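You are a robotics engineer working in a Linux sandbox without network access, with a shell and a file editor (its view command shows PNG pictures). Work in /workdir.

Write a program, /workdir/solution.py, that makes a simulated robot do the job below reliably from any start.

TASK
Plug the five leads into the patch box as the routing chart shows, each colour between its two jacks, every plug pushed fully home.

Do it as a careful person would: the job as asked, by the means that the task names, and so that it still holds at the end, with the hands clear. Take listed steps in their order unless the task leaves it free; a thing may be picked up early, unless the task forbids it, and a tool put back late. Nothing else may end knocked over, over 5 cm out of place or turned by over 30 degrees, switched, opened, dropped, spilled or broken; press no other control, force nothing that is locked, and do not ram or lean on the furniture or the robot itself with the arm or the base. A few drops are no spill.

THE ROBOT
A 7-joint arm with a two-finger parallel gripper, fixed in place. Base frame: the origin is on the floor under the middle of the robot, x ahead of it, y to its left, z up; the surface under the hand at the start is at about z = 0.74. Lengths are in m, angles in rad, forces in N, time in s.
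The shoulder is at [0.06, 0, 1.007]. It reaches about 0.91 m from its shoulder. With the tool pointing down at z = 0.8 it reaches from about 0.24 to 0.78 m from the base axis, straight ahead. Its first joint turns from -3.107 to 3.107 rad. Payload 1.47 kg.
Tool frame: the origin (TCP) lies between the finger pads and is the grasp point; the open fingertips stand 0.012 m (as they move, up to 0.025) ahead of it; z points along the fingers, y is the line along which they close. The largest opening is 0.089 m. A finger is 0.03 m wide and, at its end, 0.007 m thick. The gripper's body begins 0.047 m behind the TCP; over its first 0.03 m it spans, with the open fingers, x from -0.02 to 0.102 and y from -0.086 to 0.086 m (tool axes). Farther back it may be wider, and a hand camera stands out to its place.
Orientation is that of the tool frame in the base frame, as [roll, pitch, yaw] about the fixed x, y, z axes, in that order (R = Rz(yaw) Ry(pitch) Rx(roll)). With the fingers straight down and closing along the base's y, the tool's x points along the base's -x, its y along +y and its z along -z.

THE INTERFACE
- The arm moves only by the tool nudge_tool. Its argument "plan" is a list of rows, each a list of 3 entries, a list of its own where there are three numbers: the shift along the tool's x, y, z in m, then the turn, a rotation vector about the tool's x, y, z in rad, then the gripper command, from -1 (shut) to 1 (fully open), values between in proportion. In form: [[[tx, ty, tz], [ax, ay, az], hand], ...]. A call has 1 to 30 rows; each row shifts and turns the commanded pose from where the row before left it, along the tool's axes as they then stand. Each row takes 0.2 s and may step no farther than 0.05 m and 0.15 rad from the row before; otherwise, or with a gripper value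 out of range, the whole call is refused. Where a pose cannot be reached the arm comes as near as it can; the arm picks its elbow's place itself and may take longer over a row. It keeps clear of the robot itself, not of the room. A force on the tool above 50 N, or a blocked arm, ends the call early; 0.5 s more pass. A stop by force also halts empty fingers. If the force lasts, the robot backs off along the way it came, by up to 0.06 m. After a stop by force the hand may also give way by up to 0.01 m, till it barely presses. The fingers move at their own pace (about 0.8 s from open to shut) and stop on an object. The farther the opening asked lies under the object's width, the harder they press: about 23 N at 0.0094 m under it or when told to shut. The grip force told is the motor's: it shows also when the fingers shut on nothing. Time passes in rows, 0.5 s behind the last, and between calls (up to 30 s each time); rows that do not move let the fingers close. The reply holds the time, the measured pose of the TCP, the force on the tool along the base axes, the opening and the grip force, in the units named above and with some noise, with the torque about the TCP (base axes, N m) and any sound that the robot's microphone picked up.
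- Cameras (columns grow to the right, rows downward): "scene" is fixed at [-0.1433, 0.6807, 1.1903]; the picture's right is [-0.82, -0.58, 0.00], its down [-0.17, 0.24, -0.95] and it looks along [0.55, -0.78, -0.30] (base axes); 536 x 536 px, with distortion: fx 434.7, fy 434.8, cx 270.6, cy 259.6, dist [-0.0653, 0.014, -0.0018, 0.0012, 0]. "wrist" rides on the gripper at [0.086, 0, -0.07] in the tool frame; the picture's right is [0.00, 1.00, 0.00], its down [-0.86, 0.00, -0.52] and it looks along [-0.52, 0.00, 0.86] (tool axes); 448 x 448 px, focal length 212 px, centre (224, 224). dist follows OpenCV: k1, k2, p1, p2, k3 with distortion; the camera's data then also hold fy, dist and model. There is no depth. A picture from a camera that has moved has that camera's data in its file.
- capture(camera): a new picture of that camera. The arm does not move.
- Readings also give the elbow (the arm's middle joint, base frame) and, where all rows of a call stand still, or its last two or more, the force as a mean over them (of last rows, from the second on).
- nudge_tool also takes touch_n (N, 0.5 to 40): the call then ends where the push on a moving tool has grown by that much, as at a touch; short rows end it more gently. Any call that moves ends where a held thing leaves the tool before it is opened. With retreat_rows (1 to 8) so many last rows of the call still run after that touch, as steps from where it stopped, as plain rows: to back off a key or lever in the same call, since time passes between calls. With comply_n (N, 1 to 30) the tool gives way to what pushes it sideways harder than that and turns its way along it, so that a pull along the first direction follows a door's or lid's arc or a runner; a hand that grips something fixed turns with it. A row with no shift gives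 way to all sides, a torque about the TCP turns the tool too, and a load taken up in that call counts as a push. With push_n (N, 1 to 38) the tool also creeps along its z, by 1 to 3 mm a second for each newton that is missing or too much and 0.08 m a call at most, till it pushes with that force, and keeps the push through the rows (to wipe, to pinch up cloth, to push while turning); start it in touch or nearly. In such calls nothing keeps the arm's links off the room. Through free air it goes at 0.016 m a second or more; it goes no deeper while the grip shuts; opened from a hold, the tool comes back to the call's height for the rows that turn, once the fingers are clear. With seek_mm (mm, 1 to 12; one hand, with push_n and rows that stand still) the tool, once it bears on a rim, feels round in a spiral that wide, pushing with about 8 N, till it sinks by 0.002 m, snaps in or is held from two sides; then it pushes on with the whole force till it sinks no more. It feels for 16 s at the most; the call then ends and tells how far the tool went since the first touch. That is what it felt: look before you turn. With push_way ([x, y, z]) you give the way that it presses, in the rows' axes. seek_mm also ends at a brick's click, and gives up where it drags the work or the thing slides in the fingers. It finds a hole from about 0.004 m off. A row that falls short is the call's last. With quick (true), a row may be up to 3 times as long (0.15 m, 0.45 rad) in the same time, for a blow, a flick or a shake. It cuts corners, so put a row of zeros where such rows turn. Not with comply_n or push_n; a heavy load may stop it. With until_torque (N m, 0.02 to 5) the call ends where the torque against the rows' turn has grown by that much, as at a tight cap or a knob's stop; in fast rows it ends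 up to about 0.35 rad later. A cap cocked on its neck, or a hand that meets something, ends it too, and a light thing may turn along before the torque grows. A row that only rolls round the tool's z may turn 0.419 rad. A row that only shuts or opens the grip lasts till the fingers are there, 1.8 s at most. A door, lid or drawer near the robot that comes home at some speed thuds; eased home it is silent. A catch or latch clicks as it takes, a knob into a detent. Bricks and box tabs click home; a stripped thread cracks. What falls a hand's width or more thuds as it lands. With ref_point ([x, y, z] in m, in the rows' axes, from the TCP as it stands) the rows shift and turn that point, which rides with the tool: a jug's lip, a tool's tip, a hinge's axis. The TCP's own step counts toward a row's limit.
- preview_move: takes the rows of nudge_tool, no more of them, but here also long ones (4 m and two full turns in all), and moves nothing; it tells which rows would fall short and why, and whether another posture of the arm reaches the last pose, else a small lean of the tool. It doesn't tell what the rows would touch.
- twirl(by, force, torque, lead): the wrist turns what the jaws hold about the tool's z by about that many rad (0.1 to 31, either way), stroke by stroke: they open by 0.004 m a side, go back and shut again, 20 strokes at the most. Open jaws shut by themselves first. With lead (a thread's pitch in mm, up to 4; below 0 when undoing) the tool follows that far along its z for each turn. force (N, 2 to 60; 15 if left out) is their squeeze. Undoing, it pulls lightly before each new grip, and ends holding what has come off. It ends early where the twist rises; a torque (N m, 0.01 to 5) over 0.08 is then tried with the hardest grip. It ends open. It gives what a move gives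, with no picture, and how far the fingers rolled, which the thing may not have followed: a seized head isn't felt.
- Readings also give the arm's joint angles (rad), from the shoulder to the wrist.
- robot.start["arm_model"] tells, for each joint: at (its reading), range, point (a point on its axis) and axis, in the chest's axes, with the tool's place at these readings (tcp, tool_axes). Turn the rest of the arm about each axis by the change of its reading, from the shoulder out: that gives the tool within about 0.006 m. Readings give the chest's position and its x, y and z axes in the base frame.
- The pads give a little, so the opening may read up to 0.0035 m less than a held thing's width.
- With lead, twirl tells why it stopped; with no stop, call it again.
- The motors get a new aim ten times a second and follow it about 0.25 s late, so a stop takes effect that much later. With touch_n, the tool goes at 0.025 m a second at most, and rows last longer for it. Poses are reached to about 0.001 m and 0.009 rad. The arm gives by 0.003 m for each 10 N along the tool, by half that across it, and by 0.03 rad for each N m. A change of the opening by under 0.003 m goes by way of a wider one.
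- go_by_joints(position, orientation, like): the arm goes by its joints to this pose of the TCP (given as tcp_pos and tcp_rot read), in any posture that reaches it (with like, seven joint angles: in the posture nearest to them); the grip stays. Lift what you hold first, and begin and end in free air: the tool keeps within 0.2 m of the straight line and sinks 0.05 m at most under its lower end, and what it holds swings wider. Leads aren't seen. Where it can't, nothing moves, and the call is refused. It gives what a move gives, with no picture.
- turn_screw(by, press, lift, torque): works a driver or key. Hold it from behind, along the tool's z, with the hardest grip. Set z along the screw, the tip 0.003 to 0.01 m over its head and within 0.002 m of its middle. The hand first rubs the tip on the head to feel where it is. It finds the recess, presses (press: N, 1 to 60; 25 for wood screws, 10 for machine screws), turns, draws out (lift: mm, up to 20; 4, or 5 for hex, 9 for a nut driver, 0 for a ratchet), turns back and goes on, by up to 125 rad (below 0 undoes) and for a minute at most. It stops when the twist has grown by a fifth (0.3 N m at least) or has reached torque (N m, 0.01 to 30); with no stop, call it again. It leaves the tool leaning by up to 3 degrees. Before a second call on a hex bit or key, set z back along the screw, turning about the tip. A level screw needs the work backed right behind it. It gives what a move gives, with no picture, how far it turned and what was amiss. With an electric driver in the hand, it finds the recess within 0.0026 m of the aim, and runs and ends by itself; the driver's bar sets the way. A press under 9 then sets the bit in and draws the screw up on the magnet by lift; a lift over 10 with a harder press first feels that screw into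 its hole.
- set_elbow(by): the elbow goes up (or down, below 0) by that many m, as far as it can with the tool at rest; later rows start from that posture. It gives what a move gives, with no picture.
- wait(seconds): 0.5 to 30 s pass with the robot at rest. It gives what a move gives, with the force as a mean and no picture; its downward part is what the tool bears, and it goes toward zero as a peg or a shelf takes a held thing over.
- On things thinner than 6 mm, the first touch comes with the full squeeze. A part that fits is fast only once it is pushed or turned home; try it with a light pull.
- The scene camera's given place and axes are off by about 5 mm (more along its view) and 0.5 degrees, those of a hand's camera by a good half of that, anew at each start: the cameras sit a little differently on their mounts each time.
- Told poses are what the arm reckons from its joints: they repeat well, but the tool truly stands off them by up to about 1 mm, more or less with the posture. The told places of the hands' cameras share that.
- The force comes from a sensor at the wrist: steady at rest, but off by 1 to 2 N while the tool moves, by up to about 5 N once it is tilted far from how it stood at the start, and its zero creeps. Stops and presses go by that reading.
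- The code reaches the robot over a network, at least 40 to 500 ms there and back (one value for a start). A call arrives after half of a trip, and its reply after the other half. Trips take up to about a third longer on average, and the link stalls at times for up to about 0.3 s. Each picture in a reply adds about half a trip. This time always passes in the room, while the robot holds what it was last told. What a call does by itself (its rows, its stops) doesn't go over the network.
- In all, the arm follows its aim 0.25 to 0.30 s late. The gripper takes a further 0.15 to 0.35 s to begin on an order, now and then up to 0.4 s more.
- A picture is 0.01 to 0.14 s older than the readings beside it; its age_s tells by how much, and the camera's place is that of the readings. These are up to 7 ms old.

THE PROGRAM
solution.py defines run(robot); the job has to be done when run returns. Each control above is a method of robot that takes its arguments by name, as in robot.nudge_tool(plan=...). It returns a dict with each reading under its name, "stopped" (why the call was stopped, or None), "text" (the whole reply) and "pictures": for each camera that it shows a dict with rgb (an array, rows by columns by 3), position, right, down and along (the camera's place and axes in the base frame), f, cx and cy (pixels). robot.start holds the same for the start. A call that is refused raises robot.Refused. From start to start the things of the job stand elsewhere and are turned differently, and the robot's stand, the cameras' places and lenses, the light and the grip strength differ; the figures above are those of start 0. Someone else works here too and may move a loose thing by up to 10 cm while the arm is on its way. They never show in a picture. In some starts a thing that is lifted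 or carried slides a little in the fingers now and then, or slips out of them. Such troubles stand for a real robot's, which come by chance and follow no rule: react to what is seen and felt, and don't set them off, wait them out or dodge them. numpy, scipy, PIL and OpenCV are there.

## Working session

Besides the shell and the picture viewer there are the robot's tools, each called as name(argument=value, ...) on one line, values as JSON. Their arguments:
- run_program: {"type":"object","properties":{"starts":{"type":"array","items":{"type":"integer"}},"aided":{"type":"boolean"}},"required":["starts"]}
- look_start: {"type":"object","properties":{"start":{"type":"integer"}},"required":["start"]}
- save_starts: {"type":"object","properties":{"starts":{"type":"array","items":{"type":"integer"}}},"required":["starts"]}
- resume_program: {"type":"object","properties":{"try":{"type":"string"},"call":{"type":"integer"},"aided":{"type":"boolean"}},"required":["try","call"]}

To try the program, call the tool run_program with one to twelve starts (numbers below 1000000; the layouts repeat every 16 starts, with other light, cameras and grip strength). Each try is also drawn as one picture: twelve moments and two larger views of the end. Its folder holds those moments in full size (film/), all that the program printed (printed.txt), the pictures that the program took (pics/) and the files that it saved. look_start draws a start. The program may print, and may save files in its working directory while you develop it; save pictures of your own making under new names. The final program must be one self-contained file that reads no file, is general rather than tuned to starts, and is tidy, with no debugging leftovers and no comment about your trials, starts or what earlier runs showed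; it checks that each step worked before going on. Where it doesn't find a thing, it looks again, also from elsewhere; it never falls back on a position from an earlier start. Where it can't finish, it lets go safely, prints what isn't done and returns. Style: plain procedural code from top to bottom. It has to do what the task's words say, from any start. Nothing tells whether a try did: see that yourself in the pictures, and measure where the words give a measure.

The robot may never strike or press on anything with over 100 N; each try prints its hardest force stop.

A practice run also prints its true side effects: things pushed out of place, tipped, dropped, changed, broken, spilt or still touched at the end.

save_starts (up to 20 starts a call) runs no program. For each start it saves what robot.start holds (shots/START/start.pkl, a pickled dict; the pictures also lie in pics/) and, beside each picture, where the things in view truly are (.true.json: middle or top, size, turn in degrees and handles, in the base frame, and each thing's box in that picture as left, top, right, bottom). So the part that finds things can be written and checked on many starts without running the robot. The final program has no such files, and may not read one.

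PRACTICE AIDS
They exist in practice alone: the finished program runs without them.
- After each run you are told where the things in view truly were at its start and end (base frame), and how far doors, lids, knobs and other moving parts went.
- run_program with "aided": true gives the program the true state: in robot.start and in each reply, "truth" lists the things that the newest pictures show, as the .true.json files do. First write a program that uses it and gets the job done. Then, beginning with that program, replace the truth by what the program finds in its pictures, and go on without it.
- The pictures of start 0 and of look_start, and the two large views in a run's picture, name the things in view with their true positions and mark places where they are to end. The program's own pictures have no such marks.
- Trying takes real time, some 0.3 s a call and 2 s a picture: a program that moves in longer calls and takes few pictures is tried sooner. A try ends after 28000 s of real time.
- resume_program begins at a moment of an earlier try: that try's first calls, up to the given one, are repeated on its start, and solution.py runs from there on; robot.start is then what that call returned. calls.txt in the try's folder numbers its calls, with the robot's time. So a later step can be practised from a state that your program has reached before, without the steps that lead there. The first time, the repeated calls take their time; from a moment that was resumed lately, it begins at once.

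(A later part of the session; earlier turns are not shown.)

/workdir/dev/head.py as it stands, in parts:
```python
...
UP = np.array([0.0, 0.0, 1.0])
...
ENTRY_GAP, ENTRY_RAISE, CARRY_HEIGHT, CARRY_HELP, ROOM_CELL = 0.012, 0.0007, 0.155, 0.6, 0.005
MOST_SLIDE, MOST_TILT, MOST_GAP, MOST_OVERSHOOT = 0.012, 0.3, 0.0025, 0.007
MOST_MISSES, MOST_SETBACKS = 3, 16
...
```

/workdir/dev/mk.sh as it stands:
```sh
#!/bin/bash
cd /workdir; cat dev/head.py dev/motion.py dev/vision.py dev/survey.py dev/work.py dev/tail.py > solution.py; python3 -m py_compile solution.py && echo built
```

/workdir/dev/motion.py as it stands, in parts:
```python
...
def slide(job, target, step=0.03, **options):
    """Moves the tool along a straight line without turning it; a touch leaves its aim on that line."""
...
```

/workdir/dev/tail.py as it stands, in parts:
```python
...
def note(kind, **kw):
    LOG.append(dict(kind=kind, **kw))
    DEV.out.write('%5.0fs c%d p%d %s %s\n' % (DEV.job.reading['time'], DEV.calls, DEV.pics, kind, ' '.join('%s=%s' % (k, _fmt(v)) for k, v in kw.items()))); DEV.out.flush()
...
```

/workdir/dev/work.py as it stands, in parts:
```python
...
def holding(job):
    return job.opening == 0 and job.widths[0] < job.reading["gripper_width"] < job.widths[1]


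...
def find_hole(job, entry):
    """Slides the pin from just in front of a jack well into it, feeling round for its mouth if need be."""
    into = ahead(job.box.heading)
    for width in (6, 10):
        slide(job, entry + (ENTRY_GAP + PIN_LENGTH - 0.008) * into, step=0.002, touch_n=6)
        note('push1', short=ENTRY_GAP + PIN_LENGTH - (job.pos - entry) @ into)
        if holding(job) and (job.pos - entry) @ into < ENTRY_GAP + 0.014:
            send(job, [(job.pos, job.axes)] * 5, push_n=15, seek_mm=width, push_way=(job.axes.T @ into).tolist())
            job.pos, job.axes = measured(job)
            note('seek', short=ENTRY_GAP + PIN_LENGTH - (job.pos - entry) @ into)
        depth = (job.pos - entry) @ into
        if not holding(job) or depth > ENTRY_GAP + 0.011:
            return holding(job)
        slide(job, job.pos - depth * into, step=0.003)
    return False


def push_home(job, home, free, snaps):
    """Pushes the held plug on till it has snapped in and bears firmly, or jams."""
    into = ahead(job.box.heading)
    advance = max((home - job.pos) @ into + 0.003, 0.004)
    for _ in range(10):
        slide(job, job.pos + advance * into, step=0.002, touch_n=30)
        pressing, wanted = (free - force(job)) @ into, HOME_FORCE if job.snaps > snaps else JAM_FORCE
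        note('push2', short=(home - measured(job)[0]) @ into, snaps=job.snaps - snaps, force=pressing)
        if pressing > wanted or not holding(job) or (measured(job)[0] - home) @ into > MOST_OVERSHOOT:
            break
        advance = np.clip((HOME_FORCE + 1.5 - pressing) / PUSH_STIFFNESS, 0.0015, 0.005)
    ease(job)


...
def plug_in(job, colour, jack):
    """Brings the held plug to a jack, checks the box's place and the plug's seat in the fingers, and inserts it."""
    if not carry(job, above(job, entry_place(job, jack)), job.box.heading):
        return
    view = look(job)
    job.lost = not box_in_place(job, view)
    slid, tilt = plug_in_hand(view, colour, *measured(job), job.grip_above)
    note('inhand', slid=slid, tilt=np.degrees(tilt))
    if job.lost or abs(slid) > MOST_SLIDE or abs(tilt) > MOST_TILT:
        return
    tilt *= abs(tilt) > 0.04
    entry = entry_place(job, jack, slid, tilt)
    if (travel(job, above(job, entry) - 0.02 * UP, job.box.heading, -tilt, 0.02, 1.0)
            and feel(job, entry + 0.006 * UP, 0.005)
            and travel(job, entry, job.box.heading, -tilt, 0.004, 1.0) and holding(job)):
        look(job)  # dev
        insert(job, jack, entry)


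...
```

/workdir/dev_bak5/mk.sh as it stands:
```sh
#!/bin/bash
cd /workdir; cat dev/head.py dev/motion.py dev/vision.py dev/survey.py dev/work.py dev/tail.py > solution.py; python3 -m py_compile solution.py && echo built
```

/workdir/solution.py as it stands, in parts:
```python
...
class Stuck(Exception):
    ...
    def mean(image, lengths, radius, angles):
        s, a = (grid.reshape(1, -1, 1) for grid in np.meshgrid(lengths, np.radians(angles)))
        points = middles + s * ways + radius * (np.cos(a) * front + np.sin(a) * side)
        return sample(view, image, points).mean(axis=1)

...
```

```bash
cd /workdir && grep -h "ENTRY_RAISE,.*=" runs/0*_start*/solution.py /dev/null | uniq -c | head; for n in 007 011 013 014 020 024 026 029 040; do f=$(ls -d runs/${n}_* | head -1); echo $n $(grep -h "^ENTRY_GAP.*=" $f/solution.py); done
cat > dev/pushstat.py <<'EOF'
import glob,pickle,sys,os,numpy as np
rows=[]
lo,hi=int(sys.argv[1]),int(sys.argv[2])
for f in sorted(glob.glob('/workdir/runs/*/log.pkl')):
    name=os.path.basename(os.path.dirname(f)); n=int(name[:3])
    if not lo<=n<=hi or '366' in name: continue
    try: L,job=pickle.load(open(f,'rb'))
    except Exception as e: continue
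    h=job.box.heading; into=np.array([np.cos(h),np.sin(h),0]); left=np.array([-into[1],into[0],0])
    A=np.array([into,left,[0,0,1]])
    last=[];cur=None;tilt=slid=0;fresh=False
    for e in L:
        if e['kind']=='move': last.append(e)
        elif e['kind']=='inhand': tilt,slid,fresh=e['tilt'],e['slid'],True
        elif e['kind']=='push1' and fresh:
            fresh=False
            r0=last[-2]['reading']; r1=last[-1]['reading']
            cur=dict(name=name,call=last[-1]['call'],p0=np.array(r0['tcp_pos']),f0=np.array(r0['ft_force']),t0=np.array(r0['torque']),short1=e['short'],F1=A@(np.array(r1['ft_force'])-r0['ft_force']),seek=False,tilt=tilt,slid=slid,d=np.zeros(3),push=[],up=r0['tcp_pos'][2]>0.82); rows.append(cur)
        elif cur and e['kind']=='seek':
            cur['seek']=True; cur['d']=A@(np.array(last[-1]['reading']['tcp_pos'])-cur['p0']); cur['short2']=e['short']
        elif cur and e['kind']=='push2':
            r=last[-1]['reading']; cur['push'].append((e['short'],e['snaps'],*(A@(np.array(r['ft_force'])-cur['f0'])),*(A@(np.array(r['torque'])-cur['t0']))))
        elif e['kind'] in('seated','FAKEJAM'): cur=None
rows=[r for r in rows if r['push']]
pickle.dump(rows,open('/tmp/push.pkl','wb'))
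print('n',len(rows),'seek',sum(r['seek'] for r in rows),'rim',sum(r['short1']>0.022 for r in rows),'nosnap',sum(r['push'][-1][1]==0 for r in rows))
def show(t,rs):
    if not rs: return
    a=np.array([r['push'][-1][2:] for r in rs]); b=np.array([r['push'][0][2:] for r in rs])
    print('%-16s n%3d last F %s sd %s Ty %.3f | first F %s  n push %.1f'%(t,len(rs),a[:,:3].mean(0).round(1),a[:,:3].std(0).round(1),a[:,4].mean(),b[:,:3].mean(0).round(1),np.mean([len(r['push']) for r in rs])))
show('noseek',[r for r in rows if not r['seek']])
for z in np.arange(-2,4,0.75): show('dz %.2f..'%z,[r for r in rows if r['seek'] and z<=r['d'][2]*1e3<z+0.75])
for u in (0,1):
    rs=[r for r in rows if r['up']==u]; rim=[r for r in rs if r['short1']>0.022]
    print('tier',u,len(rs),'seek',np.mean([r['seek'] for r in rs]).round(2),'rim',len(rim),'rim d',np.mean([r['d'][1:] for r in rim],0).round(4),'up/down',sum(r['d'][2]>0.0007 for r in rim),sum(r['d'][2]<-0.0007 for r in rim))
for t in ((-20,-2.3),(-2.3,-1.2),(-1.2,-0.3),(-0.3,0.6),(0.6,2.3),(2.3,20)):
    rs=[r for r in rows if t[0]<=r['tilt']<t[1]]
    if rs: print('tilt',t,len(rs),'seek',np.mean([r['seek'] for r in rs]).round(2),'rim',np.mean([r['short1']>0.022 for r in rs]).round(2),'dz',np.mean([r['d'][2] for r in rs if r['seek']] or [0]).round(4))
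EOF
python3 dev/pushstat.py 28 45
```

```text
    145 ENTRY_GAP, ENTRY_RAISE, CARRY_HEIGHT, CARRY_HELP, ROOM_CELL = 0.012, 0.0007, 0.155, 0.6, 0.005
007
011 ENTRY_GAP, CARRY_HEIGHT, CARRY_HELP, ROOM_CELL = 0.012, 0.155, 0.6, 0.005
013 ENTRY_GAP, ENTRY_RAISE, CARRY_HEIGHT, CARRY_HELP, ROOM_CELL = 0.012, 0.0007, 0.155, 0.6, 0.005
014 ENTRY_GAP, ENTRY_RAISE, CARRY_HEIGHT, CARRY_HELP, ROOM_CELL = 0.012, 0.0007, 0.155, 0.6, 0.005
020 ENTRY_GAP, ENTRY_RAISE, CARRY_HEIGHT, CARRY_HELP, ROOM_CELL = 0.012, 0.0007, 0.155, 0.6, 0.005
024 ENTRY_GAP, ENTRY_RAISE, CARRY_HEIGHT, CARRY_HELP, ROOM_CELL = 0.012, 0.0007, 0.155, 0.6, 0.005
026 ENTRY_GAP, ENTRY_RAISE, CARRY_HEIGHT, CARRY_HELP, ROOM_CELL = 0.012, 0.0007, 0.155, 0.6, 0.005
029 ENTRY_GAP, ENTRY_RAISE, CARRY_HEIGHT, CARRY_HELP, ROOM_CELL = 0.012, 0.0007, 0.155, 0.6, 0.005
040 ENTRY_GAP, ENTRY_RAISE, CARRY_HEIGHT, CARRY_HELP, ROOM_CELL = 0.012, 0.0007, 0.155, 0.6, 0.005
n 532 seek 219 rim 138 nosnap 8
noseek           n313 last F [-17.7  -1.    7.4] sd [1.1 2.3 1.8] Ty 0.059 | first F [-9.7 -0.6  3.7]  n push 3.1
dz -2.00..       n  3 last F [-18.9  -1.1   8.4] sd [1.4 0.4 2. ] Ty 0.100 | first F [-16.2  -0.9   7.6]  n push 1.3
dz -1.25..       n  3 last F [-17.2  -2.3   6.1] sd [0.5 1.3 1.6] Ty 0.019 | first F [-10.5  -1.3   3.2]  n push 3.7
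dz -0.50..       n  9 last F [-17.9  -0.9   6.1] sd [1.7 1.5 1.4] Ty 0.120 | first F [-11.3  -0.8   4.2]  n push 3.6
dz 0.25..        n 42 last F [-17.3  -1.2   6.3] sd [0.9 1.7 1.1] Ty 0.064 | first F [-10.4  -0.7   4.4]  n push 3.1
dz 1.00..        n 76 last F [-17.4  -0.8   6.5] sd [0.9 1.7 1.5] Ty 0.047 | first F [-11.2  -0.7   4.5]  n push 3.3
dz 1.75..        n 63 last F [-17.3  -0.4   6.1] sd [0.8 1.5 1. ] Ty 0.053 | first F [-11.   -0.3   4. ]  n push 3.2
dz 2.50..        n 18 last F [-17.3  -0.8   6.3] sd [0.8 1.8 1. ] Ty 0.049 | first F [-11.3  -0.7   3.9]  n push 3.2
dz 3.25..        n  1 last F [-18.5  -3.2   6.7] sd [0. 0. 0.] Ty 0.058 | first F [-11.7  -2.    4.1]  n push 3.0
tier 0 268 seek 0.46 rim 82 rim d [-0.0002  0.0017] up/down 76 1
tier 1 264 seek 0.37 rim 56 rim d [-0.0003  0.0017] up/down 53 1
tilt (-20, -2.3) 11 seek 0.36 rim 0.09 dz 0.0006
tilt (-2.3, -1.2) 25 seek 0.84 rim 0.68 dz 0.0022
tilt (-1.2, -0.3) 165 seek 0.61 rim 0.42 dz 0.0016
tilt (-0.3, 0.6) 231 seek 0.35 rim 0.19 dz 0.0012
tilt (0.6, 2.3) 67 seek 0.07 rim 0.04 dz 0.0008
tilt (2.3, 20) 33 seek 0.24 rim 0.12 dz 0.0003
```

```bash
cd /workdir && cp -r dev dev_bak6 && python3 - <<'EOF'
import re
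p='/workdir/dev/head.py'; s=open(p).read()
s=s.replace("= 0.012, 0.0007, 0.155, 0.6, 0.005","= 0.012, 0.0018, 0.155, 0.6, 0.005")
s=s.replace("MOST_SLIDE, MOST_TILT, MOST_GAP, MOST_OVERSHOOT = 0.012, 0.3, 0.0025, 0.007","MOST_SLIDE, MOST_TILT, MOST_GAP, MOST_OVERSHOOT, MOST_DROP = 0.012, 0.3, 0.0025, 0.007, 0.0055")
open(p,'w').write(s)
p='/workdir/dev/work.py'; s=open(p).read()
old=s[s.index("        depth = (job.pos - entry) @ into\n"):s.index("def push_home")]
new='''        depth, drop = (job.pos - entry) @ into, entry[2] - job.pos[2]
        if not holding(job):
            return False
        # Far below the jack's line the pin has only slipped off the nut; a little below, it would jam in the hole.
        if depth > ENTRY_GAP + 0.011 and drop < MOST_DROP:
            if drop > ENTRY_RAISE:
                note('RAISE', drop=drop)
                slide(job, job.pos + drop * UP, step=0.002)
            return holding(job)
        note('AGAIN', depth=depth, drop=drop)
        slide(job, job.pos - depth * into, step=0.003)
        slide(job, entry, step=0.003)
    return False


'''
s=s.replace(old,new)
s=s.replace("    tilt *= abs(tilt) > 0.04\n","")
open(p,'w').write(s)
EOF
sed -n '/^def slide/,/^def /p' dev/motion.py; sed -n '/^def ease/,/^def /p' dev/motion.py; sed -n '/^def travel/,/^def /p' dev/motion.py; bash dev/mk.sh
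```

```text
def slide(job, target, step=0.03, **options):
    """Moves the tool along a straight line without turning it; a touch leaves its aim on that line."""
    start, axes, way = job.pos, job.axes, target - job.pos
    rows = int(np.linalg.norm(way) / step) + 1
    arrived = send(job, [(start + way * (i + 1) / rows, axes) for i in range(rows)], **options)
    if "on the row's line" in (job.reading["stopped"] or ""):
        job.pos, job.axes = start + way * ((job.pos - start) @ way) / (way @ way), axes
    return arrived


def ease(job):
def ease(job):
    """Takes the pressure off by aiming at where the tool stands."""
    send(job, [measured(job)])


def feel(job, target, step):
def travel(job, target, heading, pitch=0.0, step=0.045, elbow_help=0.15, **options):
    """Goes through free air to a pose and makes up for a miss; tells whether the tool stands there."""
    for _ in range(3):
        leave_stop(job)
        if off_aim(job) > 1:
            job.pos, job.axes = measured(job)
        poses = free_way(job, target, (wound_heading(job), winding(job, target, heading, elbow_help)), pitch, step)
        if not poses:
            return False
        arrived = send(job, poses, **options)
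        if job.reading["stopped"] or arrived and off_aim(job) <= 1:
            return arrived
    return np.linalg.norm(measured(job)[0] - target) < 0.004


def unwind(job):
built
```

run_program(starts=[7026,5008,431,433,436,438,441,443], aided=true)

```text
start 7026: the program ran to its end; ended at 898 s after 392 calls; force stops 0; side effects: none; picture: runs/046_start7026/film.png
truly, at the start (base frame, m): blue lead middle [0.545, -0.397, 0.742]; blue plug middle [0.524, -0.258, 0.746], turned -1.0 degrees; blue plug middle [0.564, -0.256, 0.746], turned 0.0 degrees; orange lead middle [0.311, -0.297, 0.742]; orange plug middle [0.296, -0.155, 0.746], turned -177.0 degrees; orange plug middle [0.336, -0.156, 0.746], turned -147.0 degrees; green lead middle [0.672, -0.374, 0.742]; green plug middle [0.681, -0.231, 0.746], turned -19.0 degrees; green plug middle [0.72, -0.239, 0.746], turned 177.0 degrees; red lead middle [0.396, -0.373, 0.742]; red plug middle [0.374, -0.231, 0.746], turned -5.0 degrees; red plug middle [0.414, -0.23, 0.746], turned -153.0 degrees; yellow lead middle [0.483, -0.395, 0.742]; yellow plug middle [0.45, -0.255, 0.746], turned -166.0 degrees; yellow plug middle [0.49, -0.251, 0.746], turned -118.0 degrees
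truly, at the end (base frame, m): blue lead middle [0.339, 0.151, 0.777]; blue plug middle [0.489, 0.18, 0.818], turned -85.0 degrees; blue plug middle [0.421, 0.075, 0.766], turned 100.0 degrees; orange lead middle [0.357, 0.084, 0.782]; orange plug middle [0.409, 0.17, 0.766], turned 102.0 degrees; orange plug middle [0.495, 0.132, 0.818], turned 100.0 degrees; green lead middle [0.36, -0.014, 0.777]; green plug middle [0.434, -0.021, 0.766], turned -87.0 degrees; green plug middle [0.501, 0.085, 0.818], turned -83.0 degrees; red lead middle [0.357, 0.024, 0.773]; red plug middle [0.415, 0.122, 0.766], turned 99.0 degrees; red plug middle [0.507, 0.037, 0.818], turned 109.0 degrees; yellow lead middle [0.36, -0.131, 0.769]; yellow plug middle [0.44, -0.068, 0.766], turned 106.0 degrees; yellow plug middle [0.525, -0.106, 0.818], turned -85.0 degrees; patch box middle [0.538, 0.041, 0.792], turned -83.0 degrees
All five leads are plugged in.

start 5008: the program ran to its end; ended at 965 s after 406 calls; force stops 0; side effects: none; picture: runs/046_start5008/film.png
truly, at the start (base frame, m): blue lead middle [0.479, -0.317, 0.742]; blue plug middle [0.47, -0.171, 0.746], turned -6.0 degrees; blue plug middle [0.509, -0.18, 0.746], turned 174.0 degrees; orange lead middle [0.301, -0.177, 0.743]; orange plug middle [0.278, -0.046, 0.746], turned -158.0 degrees; orange plug middle [0.316, -0.033, 0.746], turned -148.0 degrees; green lead middle [0.586, -0.33, 0.745]; green plug middle [0.588, -0.188, 0.746], turned 177.0 degrees; green plug middle [0.633, -0.197, 0.746], turned 155.0 degrees; red lead middle [0.334, -0.296, 0.742]; red plug middle [0.322, -0.153, 0.747], turned -10.0 degrees; red plug middle [0.361, -0.155, 0.746], turned -157.0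 degrees; yellow lead middle [0.41, -0.334, 0.742]; yellow plug middle [0.392, -0.192, 0.746], turned -169.0 degrees; yellow plug middle [0.432, -0.192, 0.746], turned -136.0 degrees
truly, at the end (base frame, m): blue lead middle [0.351, 0.117, 0.803]; blue plug middle [0.391, 0.128, 0.766], turned 89.0 degrees; blue plug middle [0.476, 0.219, 0.818], turned -93.0 degrees; orange lead middle [0.369, 0.263, 0.765]; orange plug middle [0.473, 0.172, 0.818], turned 87.0 degrees; orange plug middle [0.396, 0.224, 0.766], turned 96.0 degrees; green lead middle [0.314, 0.116, 0.804]; green plug middle [0.386, 0.032, 0.766], turned -90.0 degrees; green plug middle [0.471, 0.124, 0.818], turned -93.0 degrees; red lead middle [0.31, 0.104, 0.783]; red plug middle [0.393, 0.176, 0.766], turned 107.0 degrees; red plug middle [0.468, 0.076, 0.818], turned -96.0 degrees; yellow lead middle [0.346, -0.049, 0.768]; yellow plug middle [0.383, -0.016, 0.766], turned 88.0 degrees; yellow plug middle [0.46, -0.068, 0.818], turned 87.0 degrees; patch box middle [0.499, 0.074, 0.792], turned -93.0 degrees
All five leads are plugged in.

start 431: the program ran to its end; ended at 1003 s after 397 calls; force stops 0; side effects: none; picture: runs/046_start431/film.png
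truly, at the start (base frame, m): blue lead middle [0.507, -0.293, 0.742]; blue plug middle [0.472, -0.153, 0.746], turned -2.0 degrees; blue plug middle [0.512, -0.149, 0.746], turned 1.0 degrees; orange lead middle [0.252, -0.23, 0.742]; orange plug middle [0.233, -0.088, 0.746], turned -176.0 degrees; orange plug middle [0.274, -0.089, 0.746], turned -145.0 degrees; green lead middle [0.602, -0.32, 0.742]; green plug middle [0.629, -0.179, 0.746], turned -26.0 degrees; green plug middle [0.667, -0.191, 0.746], turned 171.0 degrees; red lead middle [0.346, -0.319, 0.742]; red plug middle [0.31, -0.18, 0.746], turned 1.0 degrees; red plug middle [0.35, -0.176, 0.746], turned -147.0 degrees; yellow lead middle [0.426, -0.3, 0.742]; yellow plug middle [0.391, -0.161, 0.746], turned -169.0 degrees; yellow plug middle [0.431, -0.157, 0.746], turned -138.0 degrees
truly, at the end (base frame, m): blue lead middle [0.275, 0.199, 0.773]; blue plug middle [0.367, 0.14, 0.766], turned -80.0 degrees; blue plug middle [0.424, 0.251, 0.818], turned -77.0 degrees; orange lead middle [0.273, 0.22, 0.779]; orange plug middle [0.434, 0.205, 0.818], turned 103.0 degrees; orange plug middle [0.346, 0.233, 0.766], turned -77.0 degrees; green lead middle [0.319, 0.042, 0.776]; green plug middle [0.388, 0.046, 0.766], turned -78.0 degrees; green plug middle [0.445, 0.158, 0.818], turned -77.0 degrees; red lead middle [0.302, 0.183, 0.772]; red plug middle [0.356, 0.187, 0.766], turned -78.0 degrees; red plug middle [0.456, 0.111, 0.818], turned -71.0 degrees; yellow lead middle [0.326, -0.069, 0.771]; yellow plug middle [0.399, 0.0, 0.766], turned -79.0 degrees; yellow plug middle [0.488, -0.029, 0.818], turned -75.0 degrees; patch box middle [0.486, 0.118, 0.792], turned -77.0 degrees
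All five leads are plugged in.

start 433: the program ran to its end; ended at 973 s after 401 calls; force stops 0; side effects: none; picture: runs/046_start433/film.png
truly, at the start (base frame, m): blue lead middle [0.592, -0.313, 0.742]; blue plug middle [0.572, -0.171, 0.746], turned -10.0 degrees; blue plug middle [0.612, -0.171, 0.746], turned -5.0 degrees; orange lead middle [0.312, -0.335, 0.742]; orange plug middle [0.328, -0.193, 0.746], turned 170.0 degrees; orange plug middle [0.366, -0.203, 0.746], turned -166.0 degrees; green lead middle [0.693, -0.29, 0.742]; green plug middle [0.69, -0.147, 0.746], turned -14.0 degrees; green plug middle [0.73, -0.152, 0.746], turned -178.0 degrees; red lead middle [0.395, -0.335, 0.742]; red plug middle [0.417, -0.194, 0.746], turned -23.0 degrees; red plug middle [0.455, -0.205, 0.746], turned -171.0 degrees; yellow lead middle [0.525, -0.3, 0.742]; yellow plug middle [0.502, -0.159, 0.746], turned -174.0 degrees; yellow plug middle [0.542, -0.158, 0.746], turned -143.0 degrees
truly, at the end (base frame, m): blue lead middle [0.39, 0.261, 0.776]; blue plug middle [0.539, 0.293, 0.818], turned -84.0 degrees; blue plug middle [0.472, 0.188, 0.766], turned 110.0 degrees; orange lead middle [0.385, 0.215, 0.764]; orange plug middle [0.459, 0.283, 0.766], turned 99.0 degrees; orange plug middle [0.545, 0.246, 0.818], turned -87.0 degrees; green lead middle [0.413, 0.097, 0.774]; green plug middle [0.484, 0.093, 0.766], turned -86.0 degrees; green plug middle [0.551, 0.198, 0.818], turned -82.0 degrees; red lead middle [0.408, 0.137, 0.774]; red plug middle [0.466, 0.235, 0.766], turned -101.0 degrees; red plug middle [0.557, 0.151, 0.818], turned -85.0 degrees; yellow lead middle [0.411, -0.018, 0.769]; yellow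 plug middle [0.49, 0.045, 0.766], turned -84.0 degrees; yellow plug middle [0.576, 0.008, 0.818], turned -80.0 degrees; patch box middle [0.588, 0.154, 0.792], turned -83.0 degrees
All five leads are plugged in.

start 436: the program ran to its end; ended at 1087 s after 405 calls; force stops 0; side effects: none; picture: runs/046_start436/film.png
truly, at the start (base frame, m): blue lead middle [0.475, -0.242, 0.742]; blue plug middle [0.473, -0.099, 0.746], turned -16.0 degrees; blue plug middle [0.513, -0.104, 0.746], turned -14.0 degrees; orange lead middle [0.223, -0.15, 0.742]; orange plug middle [0.245, -0.008, 0.746], turned 168.0 degrees; orange plug middle [0.284, -0.02, 0.746], turned -162.0 degrees; green lead middle [0.563, -0.305, 0.742]; green plug middle [0.552, -0.165, 0.746], turned -11.0 degrees; green plug middle [0.592, -0.171, 0.746], turned 176.0 degrees; red lead middle [0.342, -0.261, 0.742]; red plug middle [0.315, -0.12, 0.746], turned -8.0 degrees; red plug middle [0.355, -0.118, 0.746], turned -151.0 degrees; yellow lead middle [0.399, -0.252, 0.742]; yellow plug middle [0.389, -0.109, 0.746], turned -179.0 degrees; yellow plug middle [0.429, -0.112, 0.746], turned -169.0 degrees
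truly, at the end (base frame, m): blue lead middle [0.32, 0.322, 0.769]; blue plug middle [0.389, 0.232, 0.766], turned -93.0 degrees; blue plug middle [0.471, 0.326, 0.818], turned -93.0 degrees; orange lead middle [0.327, 0.255, 0.765]; orange plug middle [0.47, 0.278, 0.818], turned 92.0 degrees; orange plug middle [0.391, 0.328, 0.766], turned -94.0 degrees; green lead middle [0.321, 0.151, 0.781]; green plug middle [0.387, 0.136, 0.766], turned -94.0 degrees; green plug middle [0.469, 0.23, 0.818], turned 89.0 degrees; red lead middle [0.32, 0.191, 0.772]; red plug middle [0.39, 0.28, 0.766], turned -92.0 degrees; red plug middle [0.468, 0.182, 0.818], turned -112.0 degrees; yellow lead middle [0.332, 0.05, 0.777]; yellow plug middle [0.386, 0.088, 0.766], turned 89.0 degrees; yellow plug middle [0.465, 0.038, 0.818], turned -94.0 degrees; patch box middle [0.499, 0.181, 0.792], turned -91.0 degrees
All five leads are plugged in.

start 438: the program ran to its end; ended at 1062 s after 423 calls; force stops 0; side effects: none; picture: runs/046_start438/film.png
truly, at the start (base frame, m): blue lead middle [0.558, -0.281, 0.742]; blue plug middle [0.524, -0.141, 0.746], turned -3.0 degrees; blue plug middle [0.563, -0.137, 0.746], turned 0.0 degrees; orange lead middle [0.344, -0.191, 0.744]; orange plug middle [0.282, -0.065, 0.746], turned -153.0 degrees; orange plug middle [0.319, -0.048, 0.746], turned -153.0 degrees; green lead middle [0.646, -0.29, 0.742]; green plug middle [0.652, -0.147, 0.746], turned -17.0 degrees; red lead middle [0.39, -0.278, 0.742]; red plug middle [0.372, -0.135, 0.746], turned -8.0 degrees; red plug middle [0.412, -0.136, 0.746], turned -140.0 degrees; yellow lead middle [0.46, -0.275, 0.742]; yellow plug middle [0.442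, -0.133, 0.746], turned -172.0 degrees; yellow plug middle [0.482, -0.134, 0.746], turned -139.0 degrees; patch box middle [0.519, 0.133, 0.792], turned -85.0 degrees
truly, at the end (base frame, m): blue lead middle [0.329, 0.176, 0.788]; blue plug middle [0.404, 0.171, 0.766], turned -89.0 degrees; blue plug middle [0.475, 0.273, 0.818], turned -84.0 degrees; orange lead middle [0.323, 0.275, 0.774]; orange plug middle [0.479, 0.226, 0.818], turned 95.0 degrees; orange plug middle [0.395, 0.266, 0.766], turned -87.0 degrees; green lead middle [0.355, 0.07, 0.782]; green plug middle [0.413, 0.075, 0.766], turned 105.0 degrees; green plug middle [0.484, 0.178, 0.818], turned -84.0 degrees; red lead middle [0.33, 0.134, 0.791]; red plug middle [0.4, 0.219, 0.766], turned -88.0 degrees; red plug middle [0.488, 0.13, 0.818], turned -88.0 degrees; yellow lead middle [0.334, -0.029, 0.77]; yellow plug middle [0.417, 0.027, 0.766], turned -92.0 degrees; yellow plug middle [0.501, -0.013, 0.818], turned -85.0 degrees; patch box middle [0.519, 0.133, 0.792], turned -85.0 degrees
All five leads are plugged in.

start 441: the program ran to its end; ended at 1029 s after 444 calls; force stops 0; side effects: none; picture: runs/046_start441/film.png
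truly, at the start (base frame, m): blue lead middle [0.483, -0.322, 0.742]; blue plug middle [0.469, -0.179, 0.746], turned -10.0 degrees; blue plug middle [0.509, -0.18, 0.746], turned -8.0 degrees; orange lead middle [0.259, -0.191, 0.744]; orange plug middle [0.229, -0.052, 0.746], turned -176.0 degrees; orange plug middle [0.269, -0.051, 0.746], turned -111.0 degrees; green lead middle [0.552, -0.344, 0.742]; green plug middle [0.556, -0.2, 0.746], turned -17.0 degrees; green plug middle [0.596, -0.207, 0.746], turned -180.0 degrees; red lead middle [0.25, -0.302, 0.742]; red plug middle [0.236, -0.159, 0.746], turned -13.0 degrees; red plug middle [0.276, -0.16, 0.747], turned -179.0 degrees; yellow lead middle [0.383, -0.308, 0.742]; yellow plug middle [0.348, -0.169, 0.746], turned -169.0 degrees; yellow plug middle [0.388, -0.165, 0.746], turned -139.0 degrees; patch box middle [0.459, 0.105, 0.792], turned -103.0 degrees
truly, at the end (base frame, m): blue lead middle [0.308, 0.192, 0.77]; blue plug middle [0.362, 0.177, 0.766], turned 88.0 degrees; blue plug middle [0.461, 0.252, 0.818], turned -103.0 degrees; orange lead middle [0.287, 0.241, 0.773]; orange plug middle [0.45, 0.205, 0.818], turned 77.0 degrees; orange plug middle [0.383, 0.27, 0.766], turned 175.0 degrees; green lead middle [0.276, 0.106, 0.776]; green plug middle [0.34, 0.083, 0.766], turned -109.0 degrees; green plug middle [0.44, 0.159, 0.818], turned -102.0 degrees; red lead middle [0.285, 0.152, 0.772]; red plug middle [0.373, 0.224, 0.766], turned -106.0 degrees; red plug middle [0.429, 0.112, 0.818], turned 81.0 degrees; yellow lead middle [0.311, 0.045, 0.796]; yellow plug middle [0.329, 0.037, 0.766], turned -104.0 degrees; yellow plug middle [0.396, -0.028, 0.818], turned 77.0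 degrees; patch box middle [0.459, 0.105, 0.792], turned -103.0 degrees
All five leads are plugged in.

start 443: the program ran to its end; ended at 1001 s after 415 calls; force stops 0; side effects: none; picture: runs/046_start443/film.png
truly, at the start (base frame, m): blue lead middle [0.594, -0.309, 0.743]; blue plug middle [0.556, -0.179, 0.746], turned -180.0 degrees; blue plug middle [0.616, -0.156, 0.747], turned 20.0 degrees; orange lead middle [0.349, -0.33, 0.742]; orange plug middle [0.327, -0.188, 0.746], turned -167.0 degrees; orange plug middle [0.367, -0.188, 0.746], turned -134.0 degrees; green lead middle [0.631, -0.22, 0.743]; green plug middle [0.688, -0.086, 0.746], turned 146.0 degrees; green plug middle [0.722, -0.11, 0.746], turned 152.0 degrees; red lead middle [0.279, -0.177, 0.734]; red plug middle [0.33, -0.044, 0.746], turned 149.0 degrees; red plug middle [0.364, -0.064, 0.746], turned 149.0 degrees; yellow lead middle [0.462, -0.271, 0.742]; yellow plug middle [0.425, -0.132, 0.746], turned -168.0 degrees; yellow plug middle [0.465, -0.128, 0.746], turned -138.0 degrees
truly, at the end (base frame, m): blue lead middle [0.369, 0.168, 0.77]; blue plug middle [0.424, 0.165, 0.766], turned 92.0 degrees; blue plug middle [0.507, 0.259, 0.818], turned -91.0 degrees; orange lead middle [0.351, 0.196, 0.762]; orange plug middle [0.506, 0.211, 0.818], turned -88.0 degrees; orange plug middle [0.427, 0.261, 0.766], turned 92.0 degrees; green lead middle [0.342, 0.155, 0.766]; green plug middle [0.504, 0.164, 0.818], turned -83.0 degrees; green plug middle [0.422, 0.069, 0.766], turned -89.0 degrees; red lead middle [0.385, 0.213, 0.775]; red plug middle [0.426, 0.213, 0.766], turned 89.0 degrees; red plug middle [0.503, 0.116, 0.818],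 turned -90.0 degrees; yellow lead middle [0.337, -0.038, 0.766]; yellow plug middle [0.421, 0.021, 0.766], turned 92.0 degrees; yellow plug middle [0.5, -0.029, 0.818], turned -91.0 degrees; patch box middle [0.534, 0.115, 0.792], turned -91.0 degrees
All five leads are plugged in.
```

```bash
cd /workdir && cp final_ok.py solution.py && python3 dev/pushstat.py 46 46; grep -E 'RAISE|AGAIN|NOSNAP|NOHOLE|FAILED|UNPLUG' runs/046_*/out.txt | cut -c1-150
```

```text
n 80 seek 10 rim 2 nosnap 0
noseek           n 70 last F [-17.9  -0.6   6.1] sd [1.  2.3 1.6] Ty 0.089 | first F [-9.4 -0.1  1.9]  n push 2.9
dz -2.00..       n  4 last F [-18.   -1.9   6.8] sd [0.8 2.8 0.5] Ty 0.041 | first F [-10.6  -0.6   3.9]  n push 2.0
dz -1.25..       n  3 last F [-18.1  -1.9   6.2] sd [0.9 1.  1.2] Ty 0.125 | first F [-8.4 -1.3  3.4]  n push 2.3
dz 0.25..        n  1 last F [-17.1  -1.    5.9] sd [0. 0. 0.] Ty 0.023 | first F [-9.1 -0.7  2.9]  n push 3.0
tier 0 40 seek 0.08 rim 1 rim d [ 0.0011 -0.0011] up/down 0 1
tier 1 40 seek 0.18 rim 1 rim d [ 0.0001 -0.0029] up/down 0 1
tilt (-2.3, -1.2) 4 seek 0.0 rim 0.0 dz 0.0
tilt (-1.2, -0.3) 31 seek 0.16 rim 0.03 dz -0.0015
tilt (-0.3, 0.6) 41 seek 0.1 rim 0.0 dz -0.001
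tilt (0.6, 2.3) 3 seek 0.33 rim 0.33 dz -0.0029
tilt (2.3, 20) 1 seek 0.0 rim 0.0 dz 0.0
runs/046_start436/out.txt:  336s c123 p29 RAISE drop=0.0024
runs/046_start438/out.txt:  408s c152 p33 FAILED step=red
runs/046_start441/out.txt:  481s c191 p40 FAILED step=red
runs/046_start7026/out.txt:  420s c164 p36 RAISE drop=0.0019
```

```bash
cd /workdir && md5sum solution.py && grep -B9 -A6 'FAILED' runs/046_start438/out.txt | cut -c1-200; echo; grep -B12 -A6 'FAILED' runs/046_start441/out.txt | cut -c1-200; diff dev/work.py dev_bak6/work.py; diff dev/head.py dev_bak6/head.py
```

```text
a4328e385cb4379a2ea416b3c4ccbfae  solution.py
  372s c135 p29 push2 short=0.0027 snaps=0 force=9.1826
  373s c136 p29 push2 short=-0.0005 snaps=1 force=11.0929
  374s c137 p29 push2 short=-0.0007 snaps=1 force=19.1226
  381s c143 p30 seated jack=(0, 2) gap=-0.0015
  381s c143 p30 step step=(red, (1, 3))
  393s c147 p31 stock score=0.8488 shift=[0.0003, -0.0014, 0.0] turn=0.0149
  402s c150 p32 choose effort=0 known=[0.2168, 0.2212, 0.7465, 3.8681, 0.0] plugs=((0.2288, [0.2445, 0.2483, 0.7465, 0.366, 0.0]))
  408s c152 p33 take colour=red first=[0.2445, 0.2483, 0.7465, 0.366, 0.0] free=[0.2464, 0.2507, 0.744, 0.3399, -0.0126] free_score=0.4464 flat=[0.2446, 0.2501, 0.7465, 0.3392, 0.0] flat_score=0.4190
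  408s c152 p33 UNSURE reversed_score=0.1759
  408s c152 p33 FAILED step=red
  408s c152 p33 step step=(red, (1, 3))
  420s c155 p34 stock score=0.8515 shift=[0.0003, -0.0014, 0.0] turn=0.0149
  432s c158 p35 choose effort=0 known=[0.2445, 0.2483, 0.7465, 0.366, 0.0] plugs=()
  464s c172 p41 choose effort=1 known=[0.3505, 0.3767, 0.7465, 0.8804, 0.0] plugs=((0.0617, [0.3502, 0.3757, 0.7465, 0.886, 0.0]))
  466s c174 p42 take colour=red first=[0.3502, 0.3757, 0.7465, 0.886, 0.0] free=[0.3504, 0.3757, 0.746, 0.8873, 0.0177] free_score=0.9433 flat=[0.3503, 0.3756, 0.7465, 0.8798, 0.0] flat_score=0.9477
  472s c176 p42 lowered above=0.0000

  433s c167 p35 inhand slid=0.0002 tilt=-0.3697
  442s c172 p36 push1 short=0.0163
  442s c173 p36 STOP pos=(0.4501, 0.2569, 0.8392) why=stopped in row 5: it sank and bears again, or is held from two sides; the commanded pose is now the measured one
  446s c173 p36 seek short=-0.0007
  447s c174 p36 push2 short=-0.0008 snaps=1 force=8.0413
  448s c175 p36 push2 short=-0.0009 snaps=1 force=18.9080
  454s c181 p37 seated jack=(1, 0) gap=-0.0020
  454s c181 p37 step step=(red, (1, 3))
  465s c185 p38 stock score=0.8374 shift=[0.001, -0.0001, 0.0] turn=0.0179
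  475s c189 p39 choose effort=0 known=[0.1802, 0.2574, 0.7471, 4.5203, 0.0] plugs=((0.0829, [0.1619, 0.2907, 0.7471, 1.583, 0.0]))
  481s c191 p40 take colour=red first=[0.1619, 0.2907, 0.7471, 1.583, 0.0] free=[0.1633, 0.2887, 0.739, 1.6575, 0.0933] free_score=0.4311 flat=[0.1639, 0.2856, 0.7471, 1.3802, 0.0] flat_score=0.3538
  481s c191 p40 UNSURE reversed_score=0.4269
  481s c191 p40 FAILED step=red
  481s c191 p40 step step=(red, (1, 3))
  490s c196 p41 stock score=0.8376 shift=[0.001, -0.0001, 0.0] turn=0.0179
  495s c199 p42 choose effort=0 known=[0.1619, 0.2907, 0.7471, 1.583, 0.0] plugs=()
  519s c214 p48 choose effort=1 known=[0.3265, 0.4027, 0.7471, 0.8736, 0.0] plugs=((0.0550, [0.3276, 0.4043, 0.7471, 0.8629, 0.0]))
  521s c216 p49 take colour=red first=[0.3276, 0.4043, 0.7471, 0.8629, 0.0] free=[0.3275, 0.4045, 0.747, 0.856, 0.053] free_score=0.9245 flat=[0.3278, 0.405, 0.7471, 0.8585, 0.0] flat_score=0.9398
  527s c219 p49 lowered above=0.0000
323,330c323,324
<         depth, drop = (job.pos - entry) @ into, entry[2] - job.pos[2]
<         if not holding(job):
<             return False
<         # Far below the jack's line the pin has only slipped off the nut; a little below, it would jam in the hole.
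<         if depth > ENTRY_GAP + 0.011 and drop < MOST_DROP:
<             if drop > ENTRY_RAISE:
<                 note('RAISE', drop=drop)
<                 slide(job, job.pos + drop * UP, step=0.002)
---
>         depth = (job.pos - entry) @ into
>         if not holding(job) or depth > ENTRY_GAP + 0.011:
332d325
<         note('AGAIN', depth=depth, drop=drop)
334d326
<         slide(job, entry, step=0.003)
380a373
>     tilt *= abs(tilt) > 0.04
63,64c63,64
< ENTRY_GAP, ENTRY_RAISE, CARRY_HEIGHT, CARRY_HELP, ROOM_CELL = 0.012, 0.0018, 0.155, 0.6, 0.005
< MOST_SLIDE, MOST_TILT, MOST_GAP, MOST_OVERSHOOT, MOST_DROP = 0.012, 0.3, 0.0025, 0.007, 0.0055
---
> ENTRY_GAP, ENTRY_RAISE, CARRY_HEIGHT, CARRY_HELP, ROOM_CELL = 0.012, 0.0007, 0.155, 0.6, 0.005
> MOST_SLIDE, MOST_TILT, MOST_GAP, MOST_OVERSHOOT = 0.012, 0.3, 0.0025, 0.007
```

```bash
cd /workdir && sed -i 's/= 0.012, 0.0018, 0.155/= 0.012, 0.0016, 0.155/' dev/head.py && bash dev/mkfinal.sh && diff final_ok.py solution.py; grep -n -E 'note\(|pickle|truth|open\(|# dev' solution.py; cp solution.py final_new.py; md5sum solution.py
```

```text
built final
1336 solution.py
longest lines [(119, 488), (120, 305), (120, 614), (120, 1019), (120, 1216), (122, 43), (122, 152), (122, 682), (123, 636), (123, 734), (123, 923), (123, 1052)]
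63,64c63,64
< ENTRY_GAP, ENTRY_RAISE, CARRY_HEIGHT, CARRY_HELP, ROOM_CELL = 0.012, 0.0007, 0.155, 0.6, 0.005
< MOST_SLIDE, MOST_TILT, MOST_GAP, MOST_OVERSHOOT = 0.012, 0.3, 0.0025, 0.007
---
> ENTRY_GAP, ENTRY_RAISE, CARRY_HEIGHT, CARRY_HELP, ROOM_CELL = 0.012, 0.0016, 0.155, 0.6, 0.005
> MOST_SLIDE, MOST_TILT, MOST_GAP, MOST_OVERSHOOT, MOST_DROP = 0.012, 0.3, 0.0025, 0.007, 0.0055
1121,1122c1121,1127
<         depth = (job.pos - entry) @ into
<         if not holding(job) or depth > ENTRY_GAP + 0.011:
---
>         depth, drop = (job.pos - entry) @ into, entry[2] - job.pos[2]
>         if not holding(job):
>             return False
>         # Far below the jack's line the pin has only slipped off the nut; a little below, it would jam in the hole.
>         if depth > ENTRY_GAP + 0.011 and drop < MOST_DROP:
>             if drop > ENTRY_RAISE:
>                 slide(job, job.pos + drop * UP, step=0.002)
1124a1130
>         slide(job, entry, step=0.003)
1167d1172
<     tilt *= abs(tilt) > 0.04
ab45f4273c3d63ec5acbd41e8720d227  solution.py
```

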